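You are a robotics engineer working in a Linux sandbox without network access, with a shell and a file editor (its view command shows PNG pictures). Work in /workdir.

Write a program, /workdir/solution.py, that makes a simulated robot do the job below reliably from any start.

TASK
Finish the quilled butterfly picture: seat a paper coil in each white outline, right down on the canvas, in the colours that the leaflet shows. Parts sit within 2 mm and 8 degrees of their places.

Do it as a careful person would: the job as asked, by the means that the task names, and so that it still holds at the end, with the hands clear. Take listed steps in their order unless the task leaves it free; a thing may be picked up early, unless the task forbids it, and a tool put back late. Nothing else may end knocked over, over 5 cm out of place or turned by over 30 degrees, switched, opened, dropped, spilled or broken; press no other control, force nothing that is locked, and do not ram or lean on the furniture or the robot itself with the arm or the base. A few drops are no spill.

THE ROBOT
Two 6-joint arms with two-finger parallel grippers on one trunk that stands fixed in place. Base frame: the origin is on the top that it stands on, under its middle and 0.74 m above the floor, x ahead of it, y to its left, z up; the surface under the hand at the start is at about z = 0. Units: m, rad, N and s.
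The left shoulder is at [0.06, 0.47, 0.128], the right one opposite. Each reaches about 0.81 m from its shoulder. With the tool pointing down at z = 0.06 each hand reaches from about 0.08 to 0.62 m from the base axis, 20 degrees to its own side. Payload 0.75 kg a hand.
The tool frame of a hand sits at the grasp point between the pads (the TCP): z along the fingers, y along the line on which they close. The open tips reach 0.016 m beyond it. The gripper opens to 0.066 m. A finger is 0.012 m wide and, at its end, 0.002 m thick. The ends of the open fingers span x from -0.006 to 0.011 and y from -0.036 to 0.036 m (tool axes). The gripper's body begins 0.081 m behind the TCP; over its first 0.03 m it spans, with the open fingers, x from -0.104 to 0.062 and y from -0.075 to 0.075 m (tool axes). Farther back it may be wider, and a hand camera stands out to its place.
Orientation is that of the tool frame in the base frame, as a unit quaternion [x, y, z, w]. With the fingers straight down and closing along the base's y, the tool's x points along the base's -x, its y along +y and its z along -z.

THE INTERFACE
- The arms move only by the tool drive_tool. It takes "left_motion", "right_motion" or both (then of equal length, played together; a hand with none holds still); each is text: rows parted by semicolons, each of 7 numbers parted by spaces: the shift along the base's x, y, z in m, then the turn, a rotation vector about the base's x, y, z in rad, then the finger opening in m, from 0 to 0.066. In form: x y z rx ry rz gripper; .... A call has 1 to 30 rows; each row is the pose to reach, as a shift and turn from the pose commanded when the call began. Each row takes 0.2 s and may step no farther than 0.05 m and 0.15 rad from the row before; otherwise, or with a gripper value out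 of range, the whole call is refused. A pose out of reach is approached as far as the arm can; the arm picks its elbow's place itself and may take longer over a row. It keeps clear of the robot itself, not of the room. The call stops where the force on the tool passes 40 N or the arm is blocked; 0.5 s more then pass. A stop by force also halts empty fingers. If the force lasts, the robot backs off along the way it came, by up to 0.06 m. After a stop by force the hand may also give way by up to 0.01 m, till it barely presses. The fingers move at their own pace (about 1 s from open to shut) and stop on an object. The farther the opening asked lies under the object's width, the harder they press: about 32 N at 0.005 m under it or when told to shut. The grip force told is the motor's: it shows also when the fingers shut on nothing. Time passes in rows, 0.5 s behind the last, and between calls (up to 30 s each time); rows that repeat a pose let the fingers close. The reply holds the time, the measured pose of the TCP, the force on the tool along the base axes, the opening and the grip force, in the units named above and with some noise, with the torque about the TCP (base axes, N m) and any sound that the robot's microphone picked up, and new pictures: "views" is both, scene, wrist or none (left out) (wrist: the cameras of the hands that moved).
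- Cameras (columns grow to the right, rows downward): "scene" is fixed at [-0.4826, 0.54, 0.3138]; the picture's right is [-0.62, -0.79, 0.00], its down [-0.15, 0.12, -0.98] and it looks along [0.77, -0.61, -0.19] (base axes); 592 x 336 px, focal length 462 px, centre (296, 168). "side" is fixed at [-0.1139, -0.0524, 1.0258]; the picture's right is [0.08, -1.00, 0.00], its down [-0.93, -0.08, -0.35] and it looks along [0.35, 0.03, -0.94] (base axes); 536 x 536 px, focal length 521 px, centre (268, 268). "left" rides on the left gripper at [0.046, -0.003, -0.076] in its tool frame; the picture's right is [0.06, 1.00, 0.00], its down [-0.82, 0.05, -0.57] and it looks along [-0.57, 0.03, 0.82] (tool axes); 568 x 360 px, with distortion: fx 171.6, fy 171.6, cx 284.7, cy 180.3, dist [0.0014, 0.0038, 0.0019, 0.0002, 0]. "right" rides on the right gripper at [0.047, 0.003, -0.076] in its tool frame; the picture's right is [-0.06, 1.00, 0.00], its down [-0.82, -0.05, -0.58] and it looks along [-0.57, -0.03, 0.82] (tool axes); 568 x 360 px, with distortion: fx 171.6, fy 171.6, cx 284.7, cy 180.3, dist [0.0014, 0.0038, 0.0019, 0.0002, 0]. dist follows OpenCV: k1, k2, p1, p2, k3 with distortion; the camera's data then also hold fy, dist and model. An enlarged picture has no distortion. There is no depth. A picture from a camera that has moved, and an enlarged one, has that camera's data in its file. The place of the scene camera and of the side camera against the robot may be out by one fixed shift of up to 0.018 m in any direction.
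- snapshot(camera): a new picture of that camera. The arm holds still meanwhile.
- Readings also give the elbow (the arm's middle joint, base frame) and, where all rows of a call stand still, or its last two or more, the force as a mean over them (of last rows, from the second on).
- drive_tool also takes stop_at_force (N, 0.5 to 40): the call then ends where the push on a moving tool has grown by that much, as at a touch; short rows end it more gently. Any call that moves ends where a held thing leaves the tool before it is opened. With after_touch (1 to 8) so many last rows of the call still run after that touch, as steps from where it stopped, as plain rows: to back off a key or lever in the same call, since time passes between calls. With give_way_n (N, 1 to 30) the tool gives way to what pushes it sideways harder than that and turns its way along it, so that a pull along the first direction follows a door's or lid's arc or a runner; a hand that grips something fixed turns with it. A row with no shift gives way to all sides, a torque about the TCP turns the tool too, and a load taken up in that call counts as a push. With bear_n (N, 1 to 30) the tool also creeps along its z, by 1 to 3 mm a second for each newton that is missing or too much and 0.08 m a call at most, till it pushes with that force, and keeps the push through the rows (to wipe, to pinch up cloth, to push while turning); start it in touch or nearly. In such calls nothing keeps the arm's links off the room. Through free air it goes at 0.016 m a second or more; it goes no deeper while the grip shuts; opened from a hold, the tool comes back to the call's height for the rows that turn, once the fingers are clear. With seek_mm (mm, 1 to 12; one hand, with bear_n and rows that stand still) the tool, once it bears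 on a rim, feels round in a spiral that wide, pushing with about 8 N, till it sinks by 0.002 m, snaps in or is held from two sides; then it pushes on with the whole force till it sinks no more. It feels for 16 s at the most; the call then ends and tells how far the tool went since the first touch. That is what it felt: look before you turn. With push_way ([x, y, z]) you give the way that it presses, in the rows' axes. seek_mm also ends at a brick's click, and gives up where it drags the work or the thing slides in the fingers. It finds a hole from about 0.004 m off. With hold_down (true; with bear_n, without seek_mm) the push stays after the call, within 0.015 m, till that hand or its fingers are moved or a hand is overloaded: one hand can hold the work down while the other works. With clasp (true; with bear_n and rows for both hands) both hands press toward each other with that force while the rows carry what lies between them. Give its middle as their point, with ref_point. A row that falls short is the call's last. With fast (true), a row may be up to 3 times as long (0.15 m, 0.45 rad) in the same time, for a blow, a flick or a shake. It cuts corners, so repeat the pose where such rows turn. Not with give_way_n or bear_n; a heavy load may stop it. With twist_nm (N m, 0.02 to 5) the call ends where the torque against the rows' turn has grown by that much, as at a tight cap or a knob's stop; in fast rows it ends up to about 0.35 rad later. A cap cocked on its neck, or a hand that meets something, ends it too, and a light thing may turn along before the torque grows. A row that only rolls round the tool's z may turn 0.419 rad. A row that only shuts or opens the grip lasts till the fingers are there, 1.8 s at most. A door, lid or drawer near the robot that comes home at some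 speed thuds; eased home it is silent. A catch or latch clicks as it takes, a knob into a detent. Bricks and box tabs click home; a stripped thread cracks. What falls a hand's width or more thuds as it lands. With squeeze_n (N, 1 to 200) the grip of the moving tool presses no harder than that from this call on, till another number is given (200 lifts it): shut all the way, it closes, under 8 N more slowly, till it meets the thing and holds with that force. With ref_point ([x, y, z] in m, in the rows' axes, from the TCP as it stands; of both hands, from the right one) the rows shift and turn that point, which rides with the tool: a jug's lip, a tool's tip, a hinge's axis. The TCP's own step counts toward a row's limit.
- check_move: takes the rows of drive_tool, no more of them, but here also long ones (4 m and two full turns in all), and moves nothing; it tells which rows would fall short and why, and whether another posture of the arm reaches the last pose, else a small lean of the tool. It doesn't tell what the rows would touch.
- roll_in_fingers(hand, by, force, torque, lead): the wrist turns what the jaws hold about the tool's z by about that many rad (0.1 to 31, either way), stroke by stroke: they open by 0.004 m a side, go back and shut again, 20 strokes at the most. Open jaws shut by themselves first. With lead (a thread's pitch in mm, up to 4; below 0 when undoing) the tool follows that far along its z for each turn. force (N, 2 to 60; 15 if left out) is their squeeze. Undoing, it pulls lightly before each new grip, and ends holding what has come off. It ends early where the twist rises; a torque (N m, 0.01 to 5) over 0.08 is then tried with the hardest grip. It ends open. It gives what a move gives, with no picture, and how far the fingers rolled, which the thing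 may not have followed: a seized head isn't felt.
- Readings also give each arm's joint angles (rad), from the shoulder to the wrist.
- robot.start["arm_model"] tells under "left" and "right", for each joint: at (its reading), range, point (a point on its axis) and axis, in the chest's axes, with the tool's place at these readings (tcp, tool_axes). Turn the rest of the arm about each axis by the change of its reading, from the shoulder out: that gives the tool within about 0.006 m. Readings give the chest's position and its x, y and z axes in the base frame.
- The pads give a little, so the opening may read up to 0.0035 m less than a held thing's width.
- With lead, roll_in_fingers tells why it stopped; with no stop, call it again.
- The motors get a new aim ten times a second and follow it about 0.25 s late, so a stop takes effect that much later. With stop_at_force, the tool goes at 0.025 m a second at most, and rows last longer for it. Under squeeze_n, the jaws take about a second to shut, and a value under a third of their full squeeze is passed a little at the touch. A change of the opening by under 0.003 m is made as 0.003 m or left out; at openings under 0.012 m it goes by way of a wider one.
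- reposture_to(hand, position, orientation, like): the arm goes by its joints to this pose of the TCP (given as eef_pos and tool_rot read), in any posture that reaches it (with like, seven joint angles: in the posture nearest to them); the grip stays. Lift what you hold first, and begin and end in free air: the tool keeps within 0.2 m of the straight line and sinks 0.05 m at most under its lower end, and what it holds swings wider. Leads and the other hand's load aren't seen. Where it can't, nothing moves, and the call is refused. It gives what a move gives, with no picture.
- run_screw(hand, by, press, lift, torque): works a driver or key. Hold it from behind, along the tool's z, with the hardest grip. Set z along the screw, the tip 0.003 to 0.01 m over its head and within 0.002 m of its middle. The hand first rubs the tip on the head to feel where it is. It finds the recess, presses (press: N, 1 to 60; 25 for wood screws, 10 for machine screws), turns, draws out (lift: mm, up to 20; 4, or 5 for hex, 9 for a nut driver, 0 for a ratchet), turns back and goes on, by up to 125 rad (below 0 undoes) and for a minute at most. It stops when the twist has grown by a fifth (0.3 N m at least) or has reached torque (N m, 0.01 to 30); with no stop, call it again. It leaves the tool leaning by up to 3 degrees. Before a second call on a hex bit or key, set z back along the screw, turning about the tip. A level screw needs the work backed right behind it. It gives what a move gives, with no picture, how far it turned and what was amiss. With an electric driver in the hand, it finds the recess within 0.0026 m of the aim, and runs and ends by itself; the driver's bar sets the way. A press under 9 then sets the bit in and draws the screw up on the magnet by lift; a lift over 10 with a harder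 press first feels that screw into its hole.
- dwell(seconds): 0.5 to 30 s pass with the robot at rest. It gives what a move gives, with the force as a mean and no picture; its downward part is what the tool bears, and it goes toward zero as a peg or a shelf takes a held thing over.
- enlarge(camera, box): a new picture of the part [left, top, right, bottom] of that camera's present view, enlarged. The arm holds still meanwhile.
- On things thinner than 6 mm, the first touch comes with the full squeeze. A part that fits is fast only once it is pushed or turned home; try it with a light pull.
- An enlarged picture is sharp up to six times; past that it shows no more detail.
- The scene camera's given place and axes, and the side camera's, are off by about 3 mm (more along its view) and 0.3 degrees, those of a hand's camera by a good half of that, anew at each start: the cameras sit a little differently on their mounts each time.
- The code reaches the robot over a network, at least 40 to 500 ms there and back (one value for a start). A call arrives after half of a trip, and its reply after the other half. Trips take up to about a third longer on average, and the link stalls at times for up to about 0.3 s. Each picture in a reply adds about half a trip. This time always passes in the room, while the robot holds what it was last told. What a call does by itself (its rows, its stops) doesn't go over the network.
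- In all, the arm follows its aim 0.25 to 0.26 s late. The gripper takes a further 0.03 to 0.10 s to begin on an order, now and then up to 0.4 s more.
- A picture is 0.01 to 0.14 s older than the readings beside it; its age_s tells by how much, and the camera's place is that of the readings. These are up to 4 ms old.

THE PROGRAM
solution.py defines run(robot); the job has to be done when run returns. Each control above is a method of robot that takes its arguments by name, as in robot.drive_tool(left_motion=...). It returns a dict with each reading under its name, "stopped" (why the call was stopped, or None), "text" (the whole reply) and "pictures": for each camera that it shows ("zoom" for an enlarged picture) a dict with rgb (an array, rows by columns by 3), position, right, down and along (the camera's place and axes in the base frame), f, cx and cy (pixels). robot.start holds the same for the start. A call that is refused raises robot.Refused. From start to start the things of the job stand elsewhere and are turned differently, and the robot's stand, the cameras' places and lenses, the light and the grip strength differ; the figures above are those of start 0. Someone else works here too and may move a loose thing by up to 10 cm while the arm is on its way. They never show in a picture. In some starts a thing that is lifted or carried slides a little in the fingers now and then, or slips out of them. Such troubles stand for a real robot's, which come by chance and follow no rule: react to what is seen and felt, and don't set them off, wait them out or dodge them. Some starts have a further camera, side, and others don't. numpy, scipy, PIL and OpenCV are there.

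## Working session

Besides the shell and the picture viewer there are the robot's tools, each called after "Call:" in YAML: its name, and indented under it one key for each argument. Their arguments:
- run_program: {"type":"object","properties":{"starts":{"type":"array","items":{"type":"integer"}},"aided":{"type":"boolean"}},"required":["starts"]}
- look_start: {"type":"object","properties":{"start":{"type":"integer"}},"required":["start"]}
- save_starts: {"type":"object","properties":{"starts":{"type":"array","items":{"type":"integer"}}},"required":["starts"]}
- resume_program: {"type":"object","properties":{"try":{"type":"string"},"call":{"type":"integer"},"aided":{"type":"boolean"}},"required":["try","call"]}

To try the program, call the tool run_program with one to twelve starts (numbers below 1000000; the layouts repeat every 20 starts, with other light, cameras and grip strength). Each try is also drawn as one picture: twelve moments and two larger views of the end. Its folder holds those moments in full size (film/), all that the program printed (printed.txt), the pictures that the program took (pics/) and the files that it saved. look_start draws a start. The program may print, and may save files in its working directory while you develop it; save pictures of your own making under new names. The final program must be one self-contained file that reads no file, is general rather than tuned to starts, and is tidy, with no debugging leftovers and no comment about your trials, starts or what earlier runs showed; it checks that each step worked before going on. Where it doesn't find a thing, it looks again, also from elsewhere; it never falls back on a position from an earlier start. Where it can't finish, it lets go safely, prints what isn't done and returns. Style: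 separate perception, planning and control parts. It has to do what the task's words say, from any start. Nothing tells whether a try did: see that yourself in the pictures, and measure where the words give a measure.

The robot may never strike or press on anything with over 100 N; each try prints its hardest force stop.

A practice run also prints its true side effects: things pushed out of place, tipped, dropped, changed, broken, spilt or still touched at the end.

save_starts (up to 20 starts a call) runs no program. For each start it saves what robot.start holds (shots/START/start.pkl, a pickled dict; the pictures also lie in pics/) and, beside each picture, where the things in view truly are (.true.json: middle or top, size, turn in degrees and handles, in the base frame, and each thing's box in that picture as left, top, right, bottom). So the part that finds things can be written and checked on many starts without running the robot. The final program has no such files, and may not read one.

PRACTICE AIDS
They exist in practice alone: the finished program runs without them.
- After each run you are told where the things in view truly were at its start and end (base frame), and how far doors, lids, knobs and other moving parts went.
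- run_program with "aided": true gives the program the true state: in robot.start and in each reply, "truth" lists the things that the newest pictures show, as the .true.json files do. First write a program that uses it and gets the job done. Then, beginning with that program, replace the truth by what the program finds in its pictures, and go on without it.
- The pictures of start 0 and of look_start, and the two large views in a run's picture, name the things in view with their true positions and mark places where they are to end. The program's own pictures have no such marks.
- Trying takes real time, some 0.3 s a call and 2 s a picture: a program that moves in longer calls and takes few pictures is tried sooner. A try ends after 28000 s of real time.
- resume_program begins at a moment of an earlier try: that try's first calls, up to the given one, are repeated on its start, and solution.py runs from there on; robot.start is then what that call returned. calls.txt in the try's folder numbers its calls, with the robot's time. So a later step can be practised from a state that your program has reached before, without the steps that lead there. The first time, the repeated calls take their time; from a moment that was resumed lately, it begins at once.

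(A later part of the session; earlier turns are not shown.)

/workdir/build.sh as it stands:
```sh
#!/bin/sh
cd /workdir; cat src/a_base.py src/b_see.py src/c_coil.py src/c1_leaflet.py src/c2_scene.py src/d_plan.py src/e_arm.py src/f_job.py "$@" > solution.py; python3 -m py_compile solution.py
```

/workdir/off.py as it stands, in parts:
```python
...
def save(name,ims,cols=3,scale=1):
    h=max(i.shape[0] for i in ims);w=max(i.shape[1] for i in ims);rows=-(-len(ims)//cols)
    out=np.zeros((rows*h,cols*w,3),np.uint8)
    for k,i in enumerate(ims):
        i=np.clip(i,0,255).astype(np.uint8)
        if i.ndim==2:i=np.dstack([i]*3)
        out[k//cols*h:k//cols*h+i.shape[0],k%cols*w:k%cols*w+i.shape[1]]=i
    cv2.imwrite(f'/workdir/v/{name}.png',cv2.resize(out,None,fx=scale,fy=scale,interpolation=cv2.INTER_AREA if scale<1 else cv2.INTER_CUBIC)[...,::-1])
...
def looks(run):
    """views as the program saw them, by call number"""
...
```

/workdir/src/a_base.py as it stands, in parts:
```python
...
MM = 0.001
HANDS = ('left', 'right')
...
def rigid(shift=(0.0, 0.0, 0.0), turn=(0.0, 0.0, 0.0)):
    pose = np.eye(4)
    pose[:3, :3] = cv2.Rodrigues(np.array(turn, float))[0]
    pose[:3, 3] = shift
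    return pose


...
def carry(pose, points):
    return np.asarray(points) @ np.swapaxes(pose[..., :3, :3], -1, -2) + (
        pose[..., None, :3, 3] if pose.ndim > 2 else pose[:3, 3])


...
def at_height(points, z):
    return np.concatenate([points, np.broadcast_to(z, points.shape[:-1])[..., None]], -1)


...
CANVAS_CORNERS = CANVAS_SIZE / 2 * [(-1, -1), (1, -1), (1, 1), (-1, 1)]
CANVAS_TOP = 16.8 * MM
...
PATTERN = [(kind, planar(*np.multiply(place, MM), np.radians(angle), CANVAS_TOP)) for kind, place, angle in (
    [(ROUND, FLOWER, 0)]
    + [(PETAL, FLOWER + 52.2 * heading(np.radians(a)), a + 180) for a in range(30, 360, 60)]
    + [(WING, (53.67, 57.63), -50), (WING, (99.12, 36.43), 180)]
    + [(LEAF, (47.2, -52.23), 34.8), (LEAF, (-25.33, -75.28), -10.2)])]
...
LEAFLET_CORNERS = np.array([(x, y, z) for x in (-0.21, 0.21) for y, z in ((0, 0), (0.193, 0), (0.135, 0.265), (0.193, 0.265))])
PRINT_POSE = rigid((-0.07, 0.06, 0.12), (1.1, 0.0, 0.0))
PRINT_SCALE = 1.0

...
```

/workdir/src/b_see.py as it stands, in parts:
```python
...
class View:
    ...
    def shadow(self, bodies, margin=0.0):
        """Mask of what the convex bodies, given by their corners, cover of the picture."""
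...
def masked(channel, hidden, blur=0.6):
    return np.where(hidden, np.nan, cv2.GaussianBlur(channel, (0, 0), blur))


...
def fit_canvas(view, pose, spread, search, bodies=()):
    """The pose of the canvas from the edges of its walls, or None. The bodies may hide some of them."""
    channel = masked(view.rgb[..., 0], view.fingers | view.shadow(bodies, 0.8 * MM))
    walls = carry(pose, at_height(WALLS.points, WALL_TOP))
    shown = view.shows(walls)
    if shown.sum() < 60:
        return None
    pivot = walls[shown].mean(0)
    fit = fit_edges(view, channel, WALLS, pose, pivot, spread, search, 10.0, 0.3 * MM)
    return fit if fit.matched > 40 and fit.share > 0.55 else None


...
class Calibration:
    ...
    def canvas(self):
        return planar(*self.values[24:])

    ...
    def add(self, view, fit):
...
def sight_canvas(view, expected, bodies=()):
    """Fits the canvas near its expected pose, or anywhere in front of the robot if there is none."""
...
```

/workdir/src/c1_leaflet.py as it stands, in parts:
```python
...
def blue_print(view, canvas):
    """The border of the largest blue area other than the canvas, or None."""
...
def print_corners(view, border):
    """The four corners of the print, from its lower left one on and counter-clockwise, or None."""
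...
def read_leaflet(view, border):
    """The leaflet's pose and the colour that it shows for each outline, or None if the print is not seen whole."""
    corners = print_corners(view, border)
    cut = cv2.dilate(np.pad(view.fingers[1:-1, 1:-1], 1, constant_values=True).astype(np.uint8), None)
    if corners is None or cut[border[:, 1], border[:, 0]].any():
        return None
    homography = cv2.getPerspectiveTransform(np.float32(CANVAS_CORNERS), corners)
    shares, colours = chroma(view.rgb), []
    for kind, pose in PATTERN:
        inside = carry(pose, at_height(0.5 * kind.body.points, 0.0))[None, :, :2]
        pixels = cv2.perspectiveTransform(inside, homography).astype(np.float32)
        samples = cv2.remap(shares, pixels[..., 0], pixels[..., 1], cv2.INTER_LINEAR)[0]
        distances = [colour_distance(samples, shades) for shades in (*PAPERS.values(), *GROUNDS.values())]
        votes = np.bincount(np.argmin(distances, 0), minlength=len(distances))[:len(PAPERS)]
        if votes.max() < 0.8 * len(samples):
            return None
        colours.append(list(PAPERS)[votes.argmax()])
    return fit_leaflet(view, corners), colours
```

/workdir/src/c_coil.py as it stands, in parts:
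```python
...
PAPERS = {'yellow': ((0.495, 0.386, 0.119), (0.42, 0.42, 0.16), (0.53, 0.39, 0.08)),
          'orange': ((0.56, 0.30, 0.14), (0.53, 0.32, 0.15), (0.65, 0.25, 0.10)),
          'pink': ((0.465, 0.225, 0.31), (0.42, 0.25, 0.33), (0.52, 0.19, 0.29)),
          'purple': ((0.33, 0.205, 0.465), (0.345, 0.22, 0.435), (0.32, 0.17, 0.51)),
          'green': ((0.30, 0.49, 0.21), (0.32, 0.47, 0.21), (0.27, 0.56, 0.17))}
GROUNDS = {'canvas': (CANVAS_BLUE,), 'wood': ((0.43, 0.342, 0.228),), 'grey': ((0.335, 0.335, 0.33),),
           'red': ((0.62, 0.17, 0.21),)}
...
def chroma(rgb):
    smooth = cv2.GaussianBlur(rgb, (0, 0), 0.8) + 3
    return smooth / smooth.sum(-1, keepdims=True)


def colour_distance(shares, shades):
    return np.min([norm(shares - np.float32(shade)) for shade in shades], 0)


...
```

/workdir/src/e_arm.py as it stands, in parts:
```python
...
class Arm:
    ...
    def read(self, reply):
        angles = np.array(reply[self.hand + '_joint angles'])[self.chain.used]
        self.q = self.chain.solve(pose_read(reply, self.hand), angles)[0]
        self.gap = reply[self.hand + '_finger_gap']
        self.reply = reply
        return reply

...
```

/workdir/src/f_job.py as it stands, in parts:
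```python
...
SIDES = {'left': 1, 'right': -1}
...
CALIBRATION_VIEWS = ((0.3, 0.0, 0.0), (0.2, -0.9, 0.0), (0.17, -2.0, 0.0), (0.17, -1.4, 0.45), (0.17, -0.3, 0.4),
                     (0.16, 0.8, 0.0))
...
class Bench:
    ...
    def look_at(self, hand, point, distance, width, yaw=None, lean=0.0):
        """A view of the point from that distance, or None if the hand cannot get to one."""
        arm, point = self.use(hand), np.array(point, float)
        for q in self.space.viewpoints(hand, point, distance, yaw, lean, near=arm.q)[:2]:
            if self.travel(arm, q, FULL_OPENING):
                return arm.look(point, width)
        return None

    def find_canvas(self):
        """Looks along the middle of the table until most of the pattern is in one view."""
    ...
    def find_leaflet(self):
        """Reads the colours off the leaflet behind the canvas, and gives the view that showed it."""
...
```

```bash
cd /workdir && cat src/e_arm.py src/f_job.py src/dev.py src/x10.py src/x3.py off.py
```

```text
# ======================================================================================================
# Control: one arm
# ======================================================================================================

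def pose_read(reply, hand):
    return rigid(reply[hand + '_eef_pos'], Rotation.from_quat(reply[hand + '_tool_rot']).as_rotvec())


class Arm:
    """Moves one arm by joint angles as its motors read them. The aim is what the motors are told."""
    SAG = np.array([0.0, 3.3, 2.2, 0.0, 0.0, 0.0]) * 1e-3
    PLAY = np.array([2.0, 8.0, 4.0, 2.5, 4.0, 3.0]) * 1e-3
    PLAY_PER_LOAD = np.array([0.0, 1.5, 1.2, 0.0, 0.0, 0.0]) * 1e-3

    def __init__(self, robot, hand, calibration):
        self.robot, self.hand, self.calibration = robot, hand, calibration
        self.chain = calibration.chains[hand]
        self.opening = FULL_OPENING
        self.read(robot.start)
        self.aim, self.way, self.adrift = self.q, np.zeros(6), True
        self.lens = robot.start['pictures'][hand]

    def read(self, reply):
        angles = np.array(reply[self.hand + '_joint angles'])[self.chain.used]
        self.q = self.chain.solve(pose_read(reply, self.hand), angles)[0]
        self.gap = reply[self.hand + '_finger_gap']
        self.reply = reply
        return reply

    @property
    def offsets(self):
        return self.calibration.offsets(self.hand)

    @property
    def tool(self):
        return self.chain.tool(self.q + self.offsets)

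    def angles_for(self, pose, near=None):
        return self.chain.solve(pose, (self.q if near is None else near) + self.offsets)[0] - self.offsets

    def lag(self, q, way):
        """How far the aim has to lie beyond q for joints that move that way."""
        load = self.chain.gravity(q)
        return -self.SAG * load + way * (self.PLAY + self.PLAY_PER_LOAD * np.abs(load))

    def reposture(self, aim):
        """Goes to an aim by the joints; unlike rows, this does not build on the aim before."""
        pose = self.chain.tool(aim)
        like = np.zeros(self.chain.count)
        like[self.chain.used] = aim
        self.read(self.robot.reposture_to(hand=self.hand, position=pose[:3, 3].tolist(), like=like.tolist(),
                                          orientation=Rotation.from_matrix(pose[:3, :3]).as_quat().tolist()))
        self.aim, self.adrift = aim, False

    def play(self, aims, opening=None, **options):
        """Runs through the aims, one row each."""
        self.opening = self.opening if opening is None else opening
        aims = np.array(aims)
        while len(aims):
            rows = offset(self.chain.tool(self.aim), self.chain.tool(aims[:30]))
            rows = rows[:max(1, np.argmax(np.r_[norm(rows[:, 3:]) > 2.0, True]))]
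            text = ';'.join(' '.join('%.6f' % value for value in (*row, self.opening)) for row in rows)
            self.read(self.robot.drive_tool(**{self.hand + '_motion': text}, views='none', **options))
            self.aim, aims = aims[len(rows) - 1], aims[len(rows):]
            if self.reply['stopped'] or 'out of reach' in self.reply['text']:
                print('CUT', self.reply['stopped'], [l for l in self.reply['text'].split('\n') if 'out of reach' in l])
                self.aim, self.adrift = self.q, True
                return False
        return True

    def rows_to(self, aims, step=0.04):
        """The way through the aims, cut into rows that are short enough."""
        rows, last = [], self.aim
        for aim in aims:
            way = offset(self.chain.tool(np.linspace(last, aim, 9)[:-1]), self.chain.tool(np.linspace(last, aim, 9)[1:]))
            count = int(8 * max(norm(way[:, :3]).max() / step, norm(way[:, 3:]).max() / 0.12)) + 1
            rows += list(np.linspace(last, aim, count + 1)[1:])
            last = aim
        return rows

    def follow(self, postures, step=0.04, opening=None, **options):
        """Runs through the postures, with sag and play allowed for."""
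        postures = np.array(postures)
        ways = np.clip(np.diff(np.vstack([self.q, postures]), axis=0) / 0.004, -1, 1)
        self.way = ways[-1]
        return self.play(self.rows_to(postures + self.lag(postures, ways), step), opening, **options)

    def go(self, goal, **options):
        """Takes the tool along a short straight line."""
        tool, postures = self.tool, [self.q]
        for part in (1 / 3, 2 / 3, 1.0):
            postures.append(self.angles_for(nudged(tool, part * offset(tool, goal), tool[:3, 3]), postures[-1]))
        return self.follow(postures[1:], **options)

    def nudge(self, goal):
        """Like go, but keeps the lag that the joints have now, except for those that turn round."""
        q = self.angles_for(goal)
        way = np.where(np.abs(q - self.q) > 0.001, np.sign(q - self.q), self.way)
        aim = self.aim + q - self.q + self.lag(q, way) - self.lag(self.q, self.way)
        self.way = way
        return self.play(self.rows_to([aim], 0.01))

    def look(self, point, width):
        """A view of the point that is about that wide there."""
        local = carry(inverse(self.tool @ self.calibration.mount(self.hand)), point)
        scale, whole = self.lens['f'] / max(local[2], 0.02), np.flip(self.lens['rgb'].shape[:2])
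        size = whole * np.clip(scale * width / whole[0], 1 / 6, 1.0)
        corner = np.clip((self.lens['cx'], self.lens['cy']) + scale * local[:2] - size / 2, 0, whole - size)
        box = np.round(np.r_[corner, corner + size]).astype(int).tolist()
        picture = self.robot.enlarge(camera=self.hand, box=box)['pictures']['zoom']
        return self.calibration.view(self.hand, picture, self.q, self.gap)


# ======================================================================================================
# Control: both arms, and looking round
# ======================================================================================================

SIDES = {'left': 1, 'right': -1}
# Distance, turn toward the arm's own side and lean of the views on which an arm is calibrated.
CALIBRATION_VIEWS = ((0.3, 0.0, 0.0), (0.2, -0.9, 0.0), (0.17, -2.0, 0.0), (0.17, -1.4, 0.45), (0.17, -0.3, 0.4),
                     (0.16, 0.8, 0.0))


class Unfinished(Exception):
    """The job cannot go on."""


class Bench:
    """Moves the arms about the table, one at a time, and finds out what stands where."""

    def __init__(self, robot):
        start = robot.start
        self.calibration = Calibration(
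            {hand: Chain(start, hand) for hand in HANDS},
            {hand: inverse(pose_read(start, hand)) @ camera_pose(start['pictures'][hand]) for hand in HANDS})
        self.scene = Scene(self.calibration)
        self.space = Space(self.scene, self.calibration)
        self.arms = {hand: Arm(robot, hand, self.calibration) for hand in HANDS}
        self.active = None

    def rest(self, arm):
        return arm.chain.solve(hand_pose(np.array([0.28, 0.42 * SIDES[arm.hand], 0.21]), 0.0))[0]

    def clear_the_middle(self):
        for arm in self.arms.values():
            arm.reposture(self.rest(arm))

    def park(self):
        if self.active:
            self.travel(self.active, self.rest(self.active), FULL_OPENING)
        self.active = None

    def use(self, hand):
        if self.active is not self.arms[hand]:
            self.park()
        self.active = self.arms[hand]
        return self.active

    def travel(self, arm, q, opening=None, spare=None):
        """Takes the arm to the true posture by a clear way, and tells whether it got there."""
        way = self.space.route(arm.hand, arm.q + arm.offsets, q, arm.opening, spare)
        if way is None:
            return False
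        if arm.adrift:
            arm.reposture(arm.q + arm.lag(arm.q, 0))
        return arm.follow(way - arm.offsets, opening=opening)

    def look_at(self, hand, point, distance, width, yaw=None, lean=0.0):
        """A view of the point from that distance, or None if the hand cannot get to one."""
        arm, point = self.use(hand), np.array(point, float)
        for q in self.space.viewpoints(hand, point, distance, yaw, lean, near=arm.q)[:2]:
            if self.travel(arm, q, FULL_OPENING):
                return arm.look(point, width)
        return None

    def find_canvas(self):
        """Looks along the middle of the table until most of the pattern is in one view."""
        for hand, x in ((hand, x) for x in (0.26, 0.18, 0.36) for hand in HANDS):
            point = np.array([x, 0.0, CANVAS_TOP])
            for _ in range(2):
                view = self.look_at(hand, point, 0.35, 0.6, 0.0)
                fit = view and sight_canvas(view, None)
                if not fit:
                    break
                if fit.share > 0.93 and view.shows(carry(fit.pose, at_height(WALLS.points, WALL_TOP))).mean() > 0.7:
                    self.calibration.add(view, fit)
                    return
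                point = carry(fit.pose, (0.0, 0.0, CANVAS_TOP))
        raise Unfinished('the canvas was not found')

    def find_leaflet(self):
        """Reads the colours off the leaflet behind the canvas, and gives the view that showed it."""
        for hand, distance in ((hand, distance) for distance in (0.5, 0.56) for hand in HANDS):
            point = self.calibration.canvas[:3, 3] + (0.31, 0.03, 0.12)
            for _ in range(3):
                view = self.look_at(hand, point, distance, 0.9, -0.5 * SIDES[hand], 0.7)
                border = blue_print(view, self.calibration.canvas) if view else None
                if border is None:
                    break
                reading = read_leaflet(view, border)
                if reading:
                    self.scene.leaflet = reading[0]
                    for outline, colour in zip(self.scene.outlines, reading[1]):
                        outline.colour = colour
                    return view
                point = view.cast((border.min(0) + border.max(0)) / 2, point[2])
        raise Unfinished('the leaflet could not be read')

    def calibrate(self, hand):
        side, good = SIDES[hand], 0
        for distance, turn, lean in 2 * CALIBRATION_VIEWS:
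            point = self.calibration.canvas[:3, 3] + (0.0, 0.02 * side, CANVAS_TOP)
            view = self.look_at(hand, point, distance, 1.55 * distance, turn * side, lean)
            fit = view and sight_canvas(view, self.calibration.canvas)
            if fit and fit.share > 0.9:
                self.calibration.add(view, fit)
                good += 1
            if good == len(CALIBRATION_VIEWS):
                break
        if good < 3:
            raise Unfinished('the %s arm could not be calibrated' % hand)

    def survey(self, hand, yaw=0.0):
        """Looks over the hand's half of the table."""
        for x, y in ((0.42, 0.25), (0.28, 0.25), (0.14, 0.25), (0.0, 0.2)):
            view = self.look_at(hand, (x, y * SIDES[hand], 0.0), 0.32, 0.66, yaw * SIDES[hand])
            if view:
                self.scene.update(view)

    def prepare(self):
        self.clear_the_middle()
        self.find_canvas()
        view = self.find_leaflet()
        for hand in sorted(HANDS, key=lambda hand: hand != view.hand):
            self.calibrate(hand)
            view = self.calibration.view(view.hand, view.picture, view.q, view.opening)
            self.scene.leaflet = fit_leaflet(view, print_corners(view, blue_print(view, self.calibration.canvas)))
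            self.survey(hand)

    def search(self, near=None):
        """Looks again, first round the point and then everywhere, until a coil is known for each open outline."""
        stops = []
        if near is not None:
            stops += [(near[:2] + (shift, 0.0), 0.0) for shift in (0.0, -0.1, 0.1)]
        for turn in (-0.6, 0.5):
            stops += [(np.array([x, y * side]), turn) for side in (1, -1) for y in (0.12, 0.38)
                      for x in (0.0, 0.13, 0.26, 0.39, 0.52)]
        for place, turn in stops:
            if not self.scene.lacking():
                break
            hand = 'left' if place[1] > 0 else 'right'
            view = self.look_at(hand, np.r_[place, 0.0], 0.28, 0.5, turn * SIDES[hand])
            if view:
                self.scene.update(view)


# ---- development wrapper ----
import pickle as _pickle, traceback as _tb
np.set_printoptions(precision=2, suppress=True, linewidth=200)
U=np.array([1e3,1e3,1e3,57.3,57.3,57.3])
def show(T): return np.r_[T[:3,3]*1e3,np.degrees(turn_of(T))]
_LOG = []
def note(tag, **kw): _LOG.append(dict(tag=tag, **kw))
def ncall(): return sum('kw' in e for e in _LOG)
class _Logged:
    def __init__(s, robot): s._r = robot; s.start = robot.start; s.Refused = robot.Refused; _LOG.append(dict(tag='start', r=robot.start))
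    def __getattr__(s, name):
        f = getattr(s._r, name)
        def call(**kw):
            r = f(**kw); _LOG.append(dict(tag=name, kw=kw, r=r)); return r
        return call
_look=Arm.look
def _look2(s,point,width):
    v=_look(s,point,width);note('look',h=s.hand,point=point,width=width,values=s.calibration.values.copy(),gains=dict(s.calibration.gains),q=v.q,gap=s.gap);return v
Arm.look=_look2
_play=Arm.play
def _play2(s,aims,*a,**k):
    q0,aim0=s.q,s.aim;ok=_play(s,aims,*a,**k);note('play',h=s.hand,q0=q0,aim0=aim0,aims=np.array(aims),q=s.q,aim=s.aim,way=s.way,ok=ok,opts=k);return ok
Arm.play=_play2
_run = run
def run(robot):
    try: _run(_Logged(robot))
    finally: _pickle.dump(_LOG, open('log.pkl', 'wb'))
def run(robot):
    b=Bench(robot);b.prepare();sc=b.scene
    print('calls',ncall(),'canvas',b.calibration.values[24:]*[1e3,1e3,57.3,1e3],'leaflet',show(sc.leaflet@rigid((0,.0965,0))),[o.colour for o in sc.outlines])
    print('lacking',len(sc.lacking()));b.search()
    for c in sc.coils: print(c.kind.name,c.colour,c.middle*1e3,round(np.degrees(wrap(yaw_of(c.pose)+np.pi))),round(c.doubt*1e3,1))
    b.park()

WIDE=(134,0,434,190)
CLOSE=(184,95,384,222)
KN={'round coil':ROUND,'petal coil':PETAL,'wing coil':WING,'leaf coil':LEAF}
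def show(T): return np.r_[T[:3,3]*1e3,np.degrees(turn_of(T))]
U=np.array([1e3,1e3,1e3,57.3,57.3,57.3])
def travel(a,space,q,spare=None,opening=None):
    way=space.route(a.hand,a.q+a.offsets,q,a.opening,spare)
    if way is None: print('NO ROUTE');return False
    if a.adrift: a.reposture(a.q+a.lag(a.q,0))
    return a.follow(way-a.offsets,opening=opening)
def park(a):
    return a.chain.solve(hand_pose(np.array([.24,.35*(1 if a.hand=='left' else -1),.2]),0))[0]
def setup(robot):
    st=robot.start
    cal=Calibration({h:Chain(st,h) for h in HANDS},{h:inverse(pose_read(st,h))@camera_pose(st['pictures'][h]) for h in HANDS})
    arms={h:Arm(robot,h,cal) for h in HANDS}
    T=st['truth'];c=np.array([t for t in T if t['name']=='outlined canvas'][0]['centre'])
    cal.values[24:27]=c[0],c[1],-np.pi/2
    sc=Scene(cal);l=[t for t in T if t['name']=='leaflet'][0];sc.leaflet=planar(*l['centre'][:2],np.radians(l['yaw']))@rigid((0,-.0965,0))
    for o,col in zip(sc.outlines,['yellow','pink','purple','purple','pink','pink','purple','orange','orange','green','green']): o.colour=col
    for t in T:
        if t['name'] in KN:
            k=KN[t['name']];P=planar(*t['centre'][:2],np.radians(t['yaw']+180))@rigid((-{PETAL:.01,WING:.0055}.get(k,0),0,0))
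            sc.coils.append(Coil(k,{ROUND:'yellow',WING:'orange',LEAF:'green'}.get(k),P))
    for i,k in enumerate([c for c in sc.coils if c.kind is PETAL]): k.colour=('pink','purple')[i%2]
    space=Space(sc,cal)
    for h in HANDS: arms[h].reposture(park(arms[h]))
    for h in HANDS:
        a=arms[h];sg=1 if h=='left' else -1
        for d,yaw,lean in((.3,0,0),(.2,-.9,0),(.17,-2.0,0),(.17,-1.4,.45),(.17,-.3,.4),(.16,.8,0)):
            qs=space.viewpoints(h,np.r_[c[:2]+[0,.02*sg],.02],d,yaw*sg,lean)
            if not qs: print('no view');continue
            travel(a,space,qs[0]);note('move',h=h,aim=a.aim,q=a.q)
            v=a.look(WIDE);f=sight_canvas(v,cal.canvas)
            if f is None or f.share<.9: print('no canvas',f and f.share);continue
            err=offset(cal.canvas@inverse(f.pose)@rigid(f.pivot),rigid(f.pivot));cal.add(v,f)
            print(h,f.visible,round(f.share,2),err*U)
        travel(a,space,park(a))
    for h in HANDS:
        x=cal.arm_values(h);print(np.degrees(x[:6]),x[6:9]*1e3,np.degrees(x[9:]),cal.values[24:]*[1e3,1e3,57.3,1e3])
    note('cal',values=cal.values.copy(),mounts=cal.mounts)
    return cal,arms,sc,space
def line(a,goal,n=3):
    d=offset(a.tool,goal);t=a.tool;qs=[];q=a.q
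    for k in range(1,n+1):
        q=a.angles_for(nudged(t,d*k/n,t[:3,3]),q);qs.append(q)
    return qs
def ilc(a,goal,n=5,rise=.012,tol=.0002):
    q1=a.angles_for(goal);q0=a.angles_for(raised(goal,rise),q1)
    way=np.sign(q1-q0);small=np.abs(q1-q0)<.004
    way=np.where(small,1,way);q0=np.where(small,q1-.004,q0)
    corr=np.zeros(6)
    for i in range(n):
        top=q0+a.lag(q0,-way)+corr
        aims=[top,top]+[q0+(q1-q0)*k+a.lag(q1,way)+corr for k in(.33,.67,1)]
        a.play(a.rows_to(aims));e=offset(a.tool,goal);note('ilc',h=a.hand,aim=a.aim,q=a.q,way=way,q1=q1,q0=q0)
        print('   ilc',e*U,'dq',(q1-a.q)*1e3,'lag',(a.aim-a.q)*1e3)
        if norm(e[:2])<tol and abs(e[2])<.001: break
        corr+=(q1-a.q)*(1 if i==0 else .7)
def guess_colour(v,coil):
    x=chroma(v.rgb)[v.shadow([coil.corners()])&~v.fingers]
    return max(PAPERS,key=lambda n:(norm(x-PAPERS[n])<.06).sum())
def run3(robot):
    cal,arms,sc,space=setup(robot);pl=Planner(sc,space);last=None
    for step,sq in enumerate((5,10,3,20,200,6)):
        todo=[o for o in sc.outlines if o.coil is None]
        if todo[0].kind is ROUND: todo=todo[:1]
        if step>=3: todo=[o for o in todo if o.kind is (WING,LEAF,PETAL)[step-3]]
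        loose=[c for c in sc.coils if all(o.coil is not c for o in sc.outlines)]
        m=next(pl.next_moves(loose,todo));a=arms[m.hand];coil=m.coil;kind=coil.kind;g=m.grasp.grip
        print('=====',step,m.hand,kind.name,'cost',m.cost,'squeeze',sq,m.outline and sc.outlines.index(m.outline),show(g))
        if last and last is not a: travel(last,space,park(last))
        last=a
        travel(a,space,a.chain.solve(raised(coil.pose@g,.04))[0],opening=m.grasp.opening)
        v=a.look((164,40,404,192));col=guess_colour(v,coil);sy=.2 if kind is not ROUND else .001
        f=fit_coil(v,kind,col,coil.pose,spreads(.01,.002,.005,sy),.005);pose=f.pose;note('fit',kind=kind.name,col=col,pose=f.pose,cam=v.camera,tool=v.tool,what='far')
        print('coil',col,offset(coil.pose,pose)*U,f.visible,f.share)
        pose=planar(*pose[:2,3],yaw_of(pose))
        ilc(a,pose@g,2,.02,.001)
        v=a.look(CLOSE);f=fit_coil(v,kind,col,pose,spreads(.01,.003,.005,sy),.002);print('low',offset(pose,f.pose)*U,f.visible,f.share);note('fit',kind=kind.name,col=col,pose=f.pose,cam=v.camera,tool=v.tool,what='low')
        a.play([a.aim]*2,0.0,squeeze_n=sq);print('grip',a.gap,a.reply[a.hand+'_grip_force'])
        a.play([a.aim]*5);print('grip',a.gap,a.reply[a.hand+'_grip_force'])
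        sp=spreads(.002,.002,.03,sy/2)
        v=a.look(CLOSE);f=fit_coil(v,kind,col,f.pose,sp,.003);held=inverse(v.tool)@f.pose;print('shut',offset(pose,f.pose)*U,f.visible,f.share,offset(g,inverse(held))*U);note('fit',kind=kind.name,col=col,pose=f.pose,cam=v.camera,tool=v.tool,what='shut')
        a.follow(line(a,raised(a.tool,.048)))
        v=a.look(CLOSE);f=fit_coil(v,kind,col,v.tool@held,sp,.002);held=inverse(v.tool)@f.pose;print('up',f.visible,f.share,offset(g,inverse(held))*U,a.gap);note('fit',kind=kind.name,col=col,pose=f.pose,cam=v.camera,tool=v.tool,what='up')
        local=inverse(cal.canvas)@m.goal;target=m.goal
        travel(a,space,a.chain.solve(raised(target@inverse(held),.035))[0],coil)
        a.follow(line(a,raised(target@inverse(held),.018)))
        for rep in range(2):
            v=a.look(CLOSE);f=fit_coil(v,kind,col,v.tool@held,sp,.002);held=inverse(v.tool)@f.pose;print('hover',f.visible,f.share,offset(g,inverse(held))*U,a.gap);note('fit',kind=kind.name,col=col,pose=f.pose,cam=v.camera,tool=v.tool,what='hover')
            v=a.look((114,10,454,225));c=fit_canvas(v,cal.canvas,spreads(.001,.001,.005,.005),.002,[carry(v.tool@held,kind.body.corners())]+[o.coil.corners() for o in sc.outlines if o.coil])
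            if c:
                print('canvas',c.visible,c.share,offset(cal.canvas@inverse(c.pose)@rigid(c.pivot),rigid(c.pivot))*U)
                target=c.pose@local
            if rep==0: ilc(a,raised(target@inverse(held),.0075),6)
        goal=target@inverse(held);print('left over',offset(a.tool,goal)*U)
        for k in range(3):
            q=a.angles_for(raised(a.tool,-.003));a.play([a.aim+(q-a.q)]);print('  down',offset(a.tool,goal)*U,a.reply[a.hand+'_force'],(a.aim-a.q)*1e3)
        a.look(CLOSE)
        a.play([a.aim]*2,kind.width+.008);a.look(CLOSE)
        a.follow(line(a,raised(a.tool,.04)));a.look(WIDE)
        coil.pose=m.goal
        if m.outline: m.outline.coil=coil
        print('goal',show(m.goal))
    travel(a,space,park(a))
import pickle,sys,time,json,glob,os
SRC=[f for f in('a_base','b_see','c_coil','c1_leaflet','c2_scene','d_plan','e_arm') if os.path.exists(f'/workdir/src/{f}.py')]
exec(''.join(open('/workdir/src/'+f+'.py').read() for f in SRC))
np.set_printoptions(precision=3,suppress=True,linewidth=200)
U=np.array([1e3,1e3,1e3,57.3,57.3,57.3])
KN={'round coil':ROUND,'petal coil':PETAL,'wing coil':WING,'leaf coil':LEAF}
def load(run):
    L=pickle.load(open(f'/workdir/runs/{run}/log.pkl','rb'));st=L[0]['r']
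    cal=Calibration({h:Chain(st,h) for h in HANDS},{h:inverse(pose_read(st,h))@camera_pose(st['pictures'][h]) for h in HANDS})
    pics=[];last={h:st for h in HANDS};n=0
    for e in L[1:]:
        if e['tag']=='cal': cal.values=e['values']
        if 'kw' in e:
            n+=1
            for h in HANDS:
                if h+'_eef_pos' in e['r']: last[h]=e['r']
            if e['tag']=='enlarge':
                h=e['kw']['camera'];r=last[h]
                pics.append(dict(n=n,h=h,pic=e['r']['pictures']['zoom'],q=np.array(r[h+'_joint angles'])[cal.chains[h].used],gap=r[h+'_finger_gap'],what='cal',truth=e['r'].get('truth'),box=e['kw']['box']))
        if e['tag']=='view': pics[-1]['what']=e['what']
    return L,st,cal,pics
def mk(cal,p): return cal.view(p['h'],p['pic'],p['q'],p['gap'])
def save(name,ims,cols=3,scale=1):
    h=max(i.shape[0] for i in ims);w=max(i.shape[1] for i in ims);rows=-(-len(ims)//cols)
    out=np.zeros((rows*h,cols*w,3),np.uint8)
    for k,i in enumerate(ims):
        i=np.clip(i,0,255).astype(np.uint8)
        if i.ndim==2:i=np.dstack([i]*3)
        out[k//cols*h:k//cols*h+i.shape[0],k%cols*w:k%cols*w+i.shape[1]]=i
    cv2.imwrite(f'/workdir/v/{name}.png',cv2.resize(out,None,fx=scale,fy=scale,interpolation=cv2.INTER_AREA if scale<1 else cv2.INTER_CUBIC)[...,::-1])
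def recal(run,verbose=False):
    L,st,cal,pics=load(run)
    f=f'/tmp/cal_{run}.pkl'
    if os.path.exists(f) and not verbose:
        cal.values,cal.gains=pickle.load(open(f,'rb'));return L,st,cal,pics
    c=cal.values[24:28].copy();cal.values=cal.values*0;cal.values[24:28]=c
    for p in pics:
        if p['what']=='cal':
            v=mk(cal,p);fit=sight_canvas(v,cal.canvas)
            if verbose: print(run,p['h'],fit and (fit.visible,round(fit.share,2)))
            if fit and fit.share>.9: cal.add(v,fit)
    pickle.dump((cal.values,cal.gains),open(f,'wb'))
    return L,st,cal,pics
def true_pose(t):
    k=KN[t['name']];return planar(*t['centre'][:2],np.radians(t['yaw']+180))@rigid((-k.centre,0,0))
def true_leaflet(T):
    l=[t for t in T if t['name']=='leaflet'][0];return planar(*l['centre'][:2],np.radians(l['yaw']))@rigid((0,-.0965,0))
def draw(v,coils,col=(0,255,255)):
    im=np.clip(v.rgb,0,255).astype(np.uint8).copy()
    for c in coils:
        e,_=c.kind.body.silhouette(carry(inverse(c.pose),v.eye))
        for p in v.project(carry(c.pose,e)): cv2.circle(im,(int(round(p[0])),int(round(p[1]))),1 if v.pixel_size(c.middle)<.0005 else 0,col,-1)
    return im
WANT={(ROUND,'yellow'),(PETAL,'pink'),(PETAL,'purple'),(WING,'orange'),(LEAF,'green')}
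def looks(run):
    """views as the program saw them, by call number"""
    L=pickle.load(open(f'/workdir/runs/{run}/log.pkl','rb'));st=L[0]['r']
    cal=Calibration({h:Chain(st,h) for h in HANDS},{h:inverse(pose_read(st,h))@camera_pose(st['pictures'][h]) for h in HANDS})
    out={};n=0
    for e in L[1:]:
        if 'kw' in e:
            n+=1
            if e['tag']=='enlarge': pic=e['r']['pictures']['zoom']
        if e['tag']=='look':
            cal.values,cal.gains=e['values'],e['gains'];v=cal.view(e['h'],pic,e['q'],e['gap']);v.canvas=cal.canvas;v.width=e['width'];v.point=e['point'];out[n]=v
    cal.sightings={'left':[1]}
    return L,cal,out
```

View /workdir/start0/pics/000_side.png

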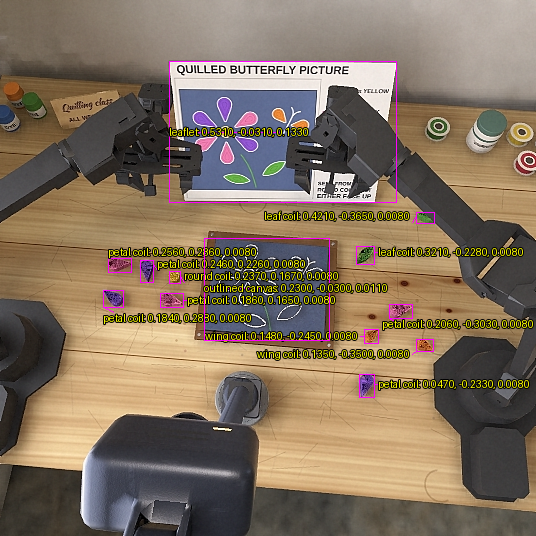

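```bash
cd /workdir && ls runs | tail -20 && cat t7.py | head -60; cat > /tmp/l1.py <<'E'
exec(open('/workdir/off.py').read())
ims=[]
for run in sorted(os.listdir('runs')):
    if not run.startswith('022'): continue
    L,cal,V=looks(run)
    for n,v in V.items():
        if v.width==0.9:
            b=blue_print(v,v.canvas); c=b is not None and print_corners(v,b)
            print(run,n,v.hand,None if b is None else cv2.contourArea(b),c is not None, read_leaflet(v,b) is not None, cal.gains[v.hand])
            ims.append(v.rgb)
save('a',ims[:6],2)
E
OMP_NUM_THREADS=1 python3 /tmp/l1.py
```

```text
013_start11
014_start3
015_start0
015_start3
016_start0
016_start19
016_start3
017_start19
017_start3
018_start3
019_start19
019_start3
020_start0
020_start12
020_start5
020_start7
022_start11
022_start12
022_start18
022_start8
from off import *
import off
D=[]
for run in('020_start0','020_start5','020_start7','020_start12'):
    L,st,cal,pics=recal(run)
    for p in pics:
        if p['what']!='leaflet': continue
        v=mk(cal,p);b=blue_print(v,cal.canvas);c=print_corners(v,b);print(run,p['h'],len(b),None if c is None else c.ravel())
        x=chroma(v.rgb);m=np.zeros(x.shape[:2],np.uint8);cv2.fillConvexPoly(m,b,1);print('   blue',np.median(x[m>0],0))
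        if c is not None and c[:,1].min()>1:
            T=[t for t in st['truth'] if t['name']=='outlined canvas'][0]['centre']
            fr=cal.canvas@inverse(planar(T[0],T[1],-np.pi/2))
            D.append((v,c,fr@true_leaflet(st['truth'])))
drawn=CANVAS_SIZE/2*[(-1,-1),(1,-1),(1,1),(-1,1)]
def res(x): return np.concatenate([(v.project(carry(P@rigid(x[:3],(x[3],0,0)),at_height(drawn*x[4],0.)))-c).ravel() for v,c,P in D])
r=least_squares(res,[-.07,.06,.12,1.1,1.]);print(len(D),r.x,r.fun)
022_start11 6 left 20956.0 True False [0.997 1.002 1.   ]
022_start11 8 left 18693.0 True False [0.997 1.002 1.   ]
022_start11 10 left 20369.0 True False [0.997 1.002 1.   ]
022_start11 13 right 26810.5 True False [0.973 1.005 1.022]
022_start11 15 right 19383.5 True True [0.973 1.005 1.022]
022_start12 6 left 33765.5 False False [0.921 1.018 1.061]
022_start12 8 left 24684.5 True False [0.921 1.018 1.061]
022_start12 10 left 18851.0 True False [0.921 1.018 1.061]
022_start12 13 right 21029.5 False False [1. 1. 1.]
022_start12 15 right 15194.0 False False [1. 1. 1.]
022_start12 17 right 21013.5 False False [1. 1. 1.]
022_start12 20 left 33791.0 False False [0.921 1.018 1.061]
022_start12 22 left 22635.0 True False [0.921 1.018 1.061]
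022_start12 24 left 19299.0 True False [0.921 1.018 1.061]
022_start12 27 right 22112.0 True False [1. 1. 1.]
022_start12 29 right 21369.5 False False [1. 1. 1.]
022_start12 31 right 13052.5 False False [1. 1. 1.]
022_start18 6 left 24346.5 False False [0.986 1.006 1.008]
022_start18 8 left 19218.0 True False [0.986 1.006 1.008]
022_start18 10 left 16921.5 True False [0.986 1.006 1.008]
022_start18 13 right 35065.5 True False [0.957 1.002 1.04 ]
022_start18 15 right 22261.5 True True [0.957 1.002 1.04 ]
022_start8 6 left 24419.0 True True [1.025 1.008 0.966]
```

View /workdir/v/a.png

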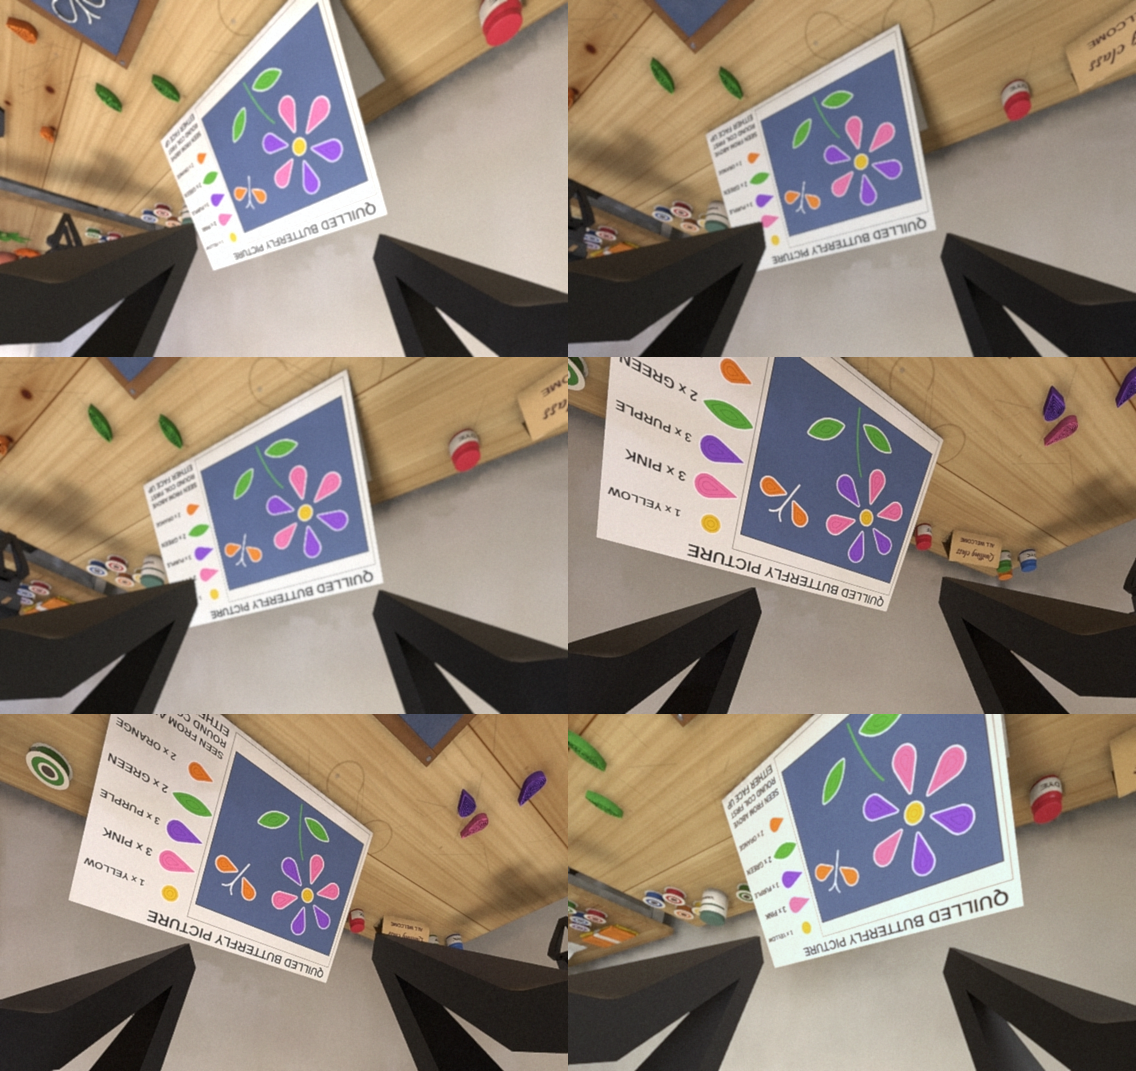

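```bash
cd /workdir && cat > /tmp/l2.py <<'E'
exec(open('/workdir/off.py').read())
names=list(PAPERS)+list(GROUNDS)
for run in sorted(os.listdir('runs')):
    if not run.startswith('022'): continue
    L,cal,V=looks(run)
    for n,v in V.items():
        if v.width==0.9:
            b=blue_print(v,v.canvas); c=print_corners(v,b)
            if c is None: continue
            H=cv2.getPerspectiveTransform(np.float32(CANVAS_CORNERS), c);sh=chroma(v.rgb);out=[]
            for kind,pose in PATTERN:
                inside = carry(pose, at_height(0.3 * kind.body.points, 0.0))[None, :, :2]
                px = cv2.perspectiveTransform(inside, H).astype(np.float32)
                s = cv2.remap(sh, px[..., 0], px[..., 1], cv2.INTER_LINEAR)[0]
                m=np.median(s,0);d=np.array([colour_distance(m,x) for x in (*PAPERS.values(),*GROUNDS.values())]);o=np.argsort(d)
                out.append('%s%2d/%s%2d'%(names[o[0]][:2],d[o[0]]*100,names[o[1]][:2],d[o[1]]*100))
            print(run[4:],n,v.hand[0],' '.join(out))
E
OMP_NUM_THREADS=1 python3 /tmp/l2.py
```

```text
start11 6 l ye 4/or11 pi 0/gr12 pu 0/ca14 pu 0/ca14 pi 0/gr12 pi 1/gr13 pu 0/ca15 or 2/ye 7 or 2/ye 7 gr 0/ye14 gr 1/ye15
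start11 8 l ye 2/or 9 pi 1/gr13 pu 0/ca14 pu 0/ca14 pi 2/wo14 pi 2/wo14 pu 1/ca15 or 1/ye 7 or 0/ye 8 gr 1/ye15 gr 1/ye15
start11 10 l ye 2/or 9 pi 1/gr13 pu 0/ca14 pu 0/ca14 pi 2/wo14 pi 2/wo14 pu 1/ca15 or 0/ye 7 or 0/ye 7 gr 0/ye15 gr 1/ye15
start11 13 r ye 0/or 8 pi 0/wo14 pu 1/ca14 pu 1/ca14 pi 0/wo15 pi 0/wo14 pu 1/ca14 or 2/ye10 or 3/ye10 gr 2/ye14 gr 1/ye13
start11 15 r ye 1/or 9 pi 0/wo14 pu 1/ca15 pu 1/ca14 pi 0/wo14 pi 0/wo14 pu 1/ca15 or 3/ye 9 or 3/ye 9 gr 2/ye14 gr 2/ye14
start12 8 l ye 3/or10 pi 1/gr13 pu 0/ca14 pu 0/ca14 pi 2/gr14 pi 1/gr13 pu 0/ca14 or 0/ye 7 or 0/ye 7 gr 0/ye14 gr 1/ye15
start12 10 l ye 2/or10 pi 2/wo14 pu 0/ca14 pu 0/ca14 pi 2/wo14 pi 2/wo14 pu 0/ca14 or 0/ye 7 or 0/ye 7 gr 1/ye15 gr 2/ye15
start12 22 l ye 3/or11 pi 1/gr13 pu 0/ca14 pu 0/ca14 pi 1/gr13 pi 1/gr13 pu 0/ca14 or 1/ye 6 or 1/ye 6 gr 2/ye15 gr 2/ye15
start12 24 l ye 2/or10 pi 2/wo14 pu 0/ca14 pu 0/ca14 pi 2/wo14 pi 2/wo14 pu 0/ca14 or 0/ye 7 or 0/ye 7 gr 1/ye15 gr 2/ye15
start12 27 r ye 1/or 9 pi 1/wo13 pu 2/pi13 pu 2/pi13 pi 1/wo13 pi 1/wo13 pu 2/pi13 or 0/ye 8 or 2/ye 8 gr 3/ye12 gr 3/ye12
start18 8 l ye 4/wo10 pi 0/gr12 pu 0/ca14 pu 0/ca14 pi 1/gr13 pi 1/gr13 pu 0/ca14 or 3/ye 7 or 2/ye 7 gr 1/ye15 gr 1/ye15
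start18 10 l ye 3/wo 9 pi 0/gr12 pu 0/ca14 pu 0/ca14 pi 0/gr12 pi 0/gr12 pu 0/ca14 or 2/ye 7 or 2/ye 7 gr 1/ye15 gr 1/ye15
start18 13 r ye 4/wo 8 pi 2/wo12 pu 1/ca13 pu 2/ca14 pi 2/wo13 pi 2/wo13 pu 2/ca14 or 0/ye 7 or 0/ye 7 gr 1/ye13 gr 7/gr10
start18 15 r ye 3/or 9 pi 2/wo12 pu 2/ca14 pu 2/ca14 pi 2/wo13 pi 2/wo13 pu 2/ca14 or 0/ye 7 or 1/ye 8 gr 2/ye14 gr 2/ye13
start8 6 l ye 2/or 9 pi 2/wo14 pu 0/ca14 pu 0/ca14 pi 1/wo14 pi 2/gr14 pu 0/ca14 or 0/ye 7 or 1/ye 8 gr 1/ye15 gr 2/ye15
```

```bash
cd /workdir && python3 - <<'E'
import re
def sub(f,a,b):
    s=open(f).read();assert s.count(a)==1,(f,a,s.count(a));open(f,'w').write(s.replace(a,b))
sub('src/a_base.py',"""PRINT_POSE = rigid((-0.07, 0.06, 0.12), (1.1, 0.0, 0.0))
PRINT_SCALE = 1.0""","""PRINT_POSE = rigid((-0.064, 0.075, 0.12), (1.058, 0.0, 0.0))
PRINT_SCALE = 1.09""")
sub('src/c1_leaflet.py',"""        inside = carry(pose, at_height(0.5 * kind.body.points, 0.0))[None, :, :2]
        pixels = cv2.perspectiveTransform(inside, homography).astype(np.float32)
        samples = cv2.remap(shares, pixels[..., 0], pixels[..., 1], cv2.INTER_LINEAR)[0]
        distances = [colour_distance(samples, shades) for shades in (*PAPERS.values(), *GROUNDS.values())]
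        votes = np.bincount(np.argmin(distances, 0), minlength=len(distances))[:len(PAPERS)]
        if votes.max() < 0.8 * len(samples):
            return None
        colours.append(list(PAPERS)[votes.argmax()])
""","""        inside = carry(pose, at_height(0.3 * kind.body.points, 0.0))[None, :, :2]
        pixels = cv2.perspectiveTransform(inside, homography).astype(np.float32)
        shade = np.median(cv2.remap(shares, pixels[..., 0], pixels[..., 1], cv2.INTER_LINEAR)[0], 0)
        distances = {name: colour_distance(shade, shades) for name, shades in {**PAPERS, **GROUNDS}.items()}
        colours.append(min(distances, key=distances.get))
        if colours[-1] not in PAPERS or distances[colours[-1]] > 0.06:
            return None
""")
sub('src/f_job.py',"""            point = self.calibration.canvas[:3, 3] + (0.31, 0.03, 0.12)
""","""            if not self.calibration.sightings[hand]:
                self.sight(hand, *CALIBRATION_VIEWS[0])
            point = self.calibration.canvas[:3, 3] + (0.31, 0.03, 0.12)
""")
sub('src/f_job.py',"""    def calibrate(self, hand):
        side, good = SIDES[hand], 0
        for distance, turn, lean in 2 * CALIBRATION_VIEWS:
            point = self.calibration.canvas[:3, 3] + (0.0, 0.02 * side, CANVAS_TOP)
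            view = self.look_at(hand, point, distance, 1.55 * distance, turn * side, lean)
            fit = view and sight_canvas(view, self.calibration.canvas)
            if fit and fit.share > 0.9:
                self.calibration.add(view, fit)
                good += 1
            if good == len(CALIBRATION_VIEWS):
""","""    def sight(self, hand, distance, turn, lean):
        \"\"\"Adds a view of the canvas to the calibration, and tells whether it was a good one.\"\"\"
        point = self.calibration.canvas[:3, 3] + (0.0, 0.02 * SIDES[hand], CANVAS_TOP)
        view = self.look_at(hand, point, distance, 1.55 * distance, turn * SIDES[hand], lean)
        fit = view and sight_canvas(view, self.calibration.canvas)
        if not fit or fit.share < 0.9:
            return False
        self.calibration.add(view, fit)
        return True

    def calibrate(self, hand):
        good = 0
        for stance in 2 * CALIBRATION_VIEWS:
            good += self.sight(hand, *stance)
            if good == len(CALIBRATION_VIEWS):
""")
sub('src/f_job.py',"self.find_canvas()\n        view = self.find_leaflet()\n        for hand in sorted(HANDS, key=lambda hand: hand != view.hand):","self.find_canvas()\n        view = self.find_leaflet()\n        for hand in sorted(HANDS, key=lambda hand: hand != view.hand):")
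sub('src/b_see.py',"channel = masked(view.rgb[..., 0], view.fingers | view.shadow(bodies, 0.8 * MM))","channel = masked(view.rgb.min(2), view.fingers | view.shadow(bodies, 0.8 * MM))")
E
OMP_NUM_THREADS=1 python3 /tmp/l1.py | awk '{print $1,$2,$3,$5,$6}'; grep -n "bear\|seek" -r runs/*/calls.txt | head -3; cat runs/022_start8/calls.txt | tail -5; ls runs/022_start8
```

```text
022_start11 6 left True True
022_start11 8 left True True
022_start11 10 left True True
022_start11 13 right True False
022_start11 15 right True True
022_start12 6 left False False
022_start12 8 left True False
022_start12 10 left True True
022_start12 13 right False False
022_start12 15 right False False
022_start12 17 right False False
022_start12 20 left False False
022_start12 22 left True True
022_start12 24 left True True
022_start12 27 right True True
022_start12 29 right False False
022_start12 31 right False False
022_start18 6 left False False
022_start18 8 left True True
022_start18 10 left True True
022_start18 13 right True False
022_start18 15 right True True
022_start8 6 left True True
44 71.2 s drive_tool
45 71.3 s enlarge
46 73.4 s drive_tool
47 73.5 s enlarge
48 76.6 s drive_tool
calls.txt
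film
film.png
log.pkl
pics
printed.txt
solution.py
```

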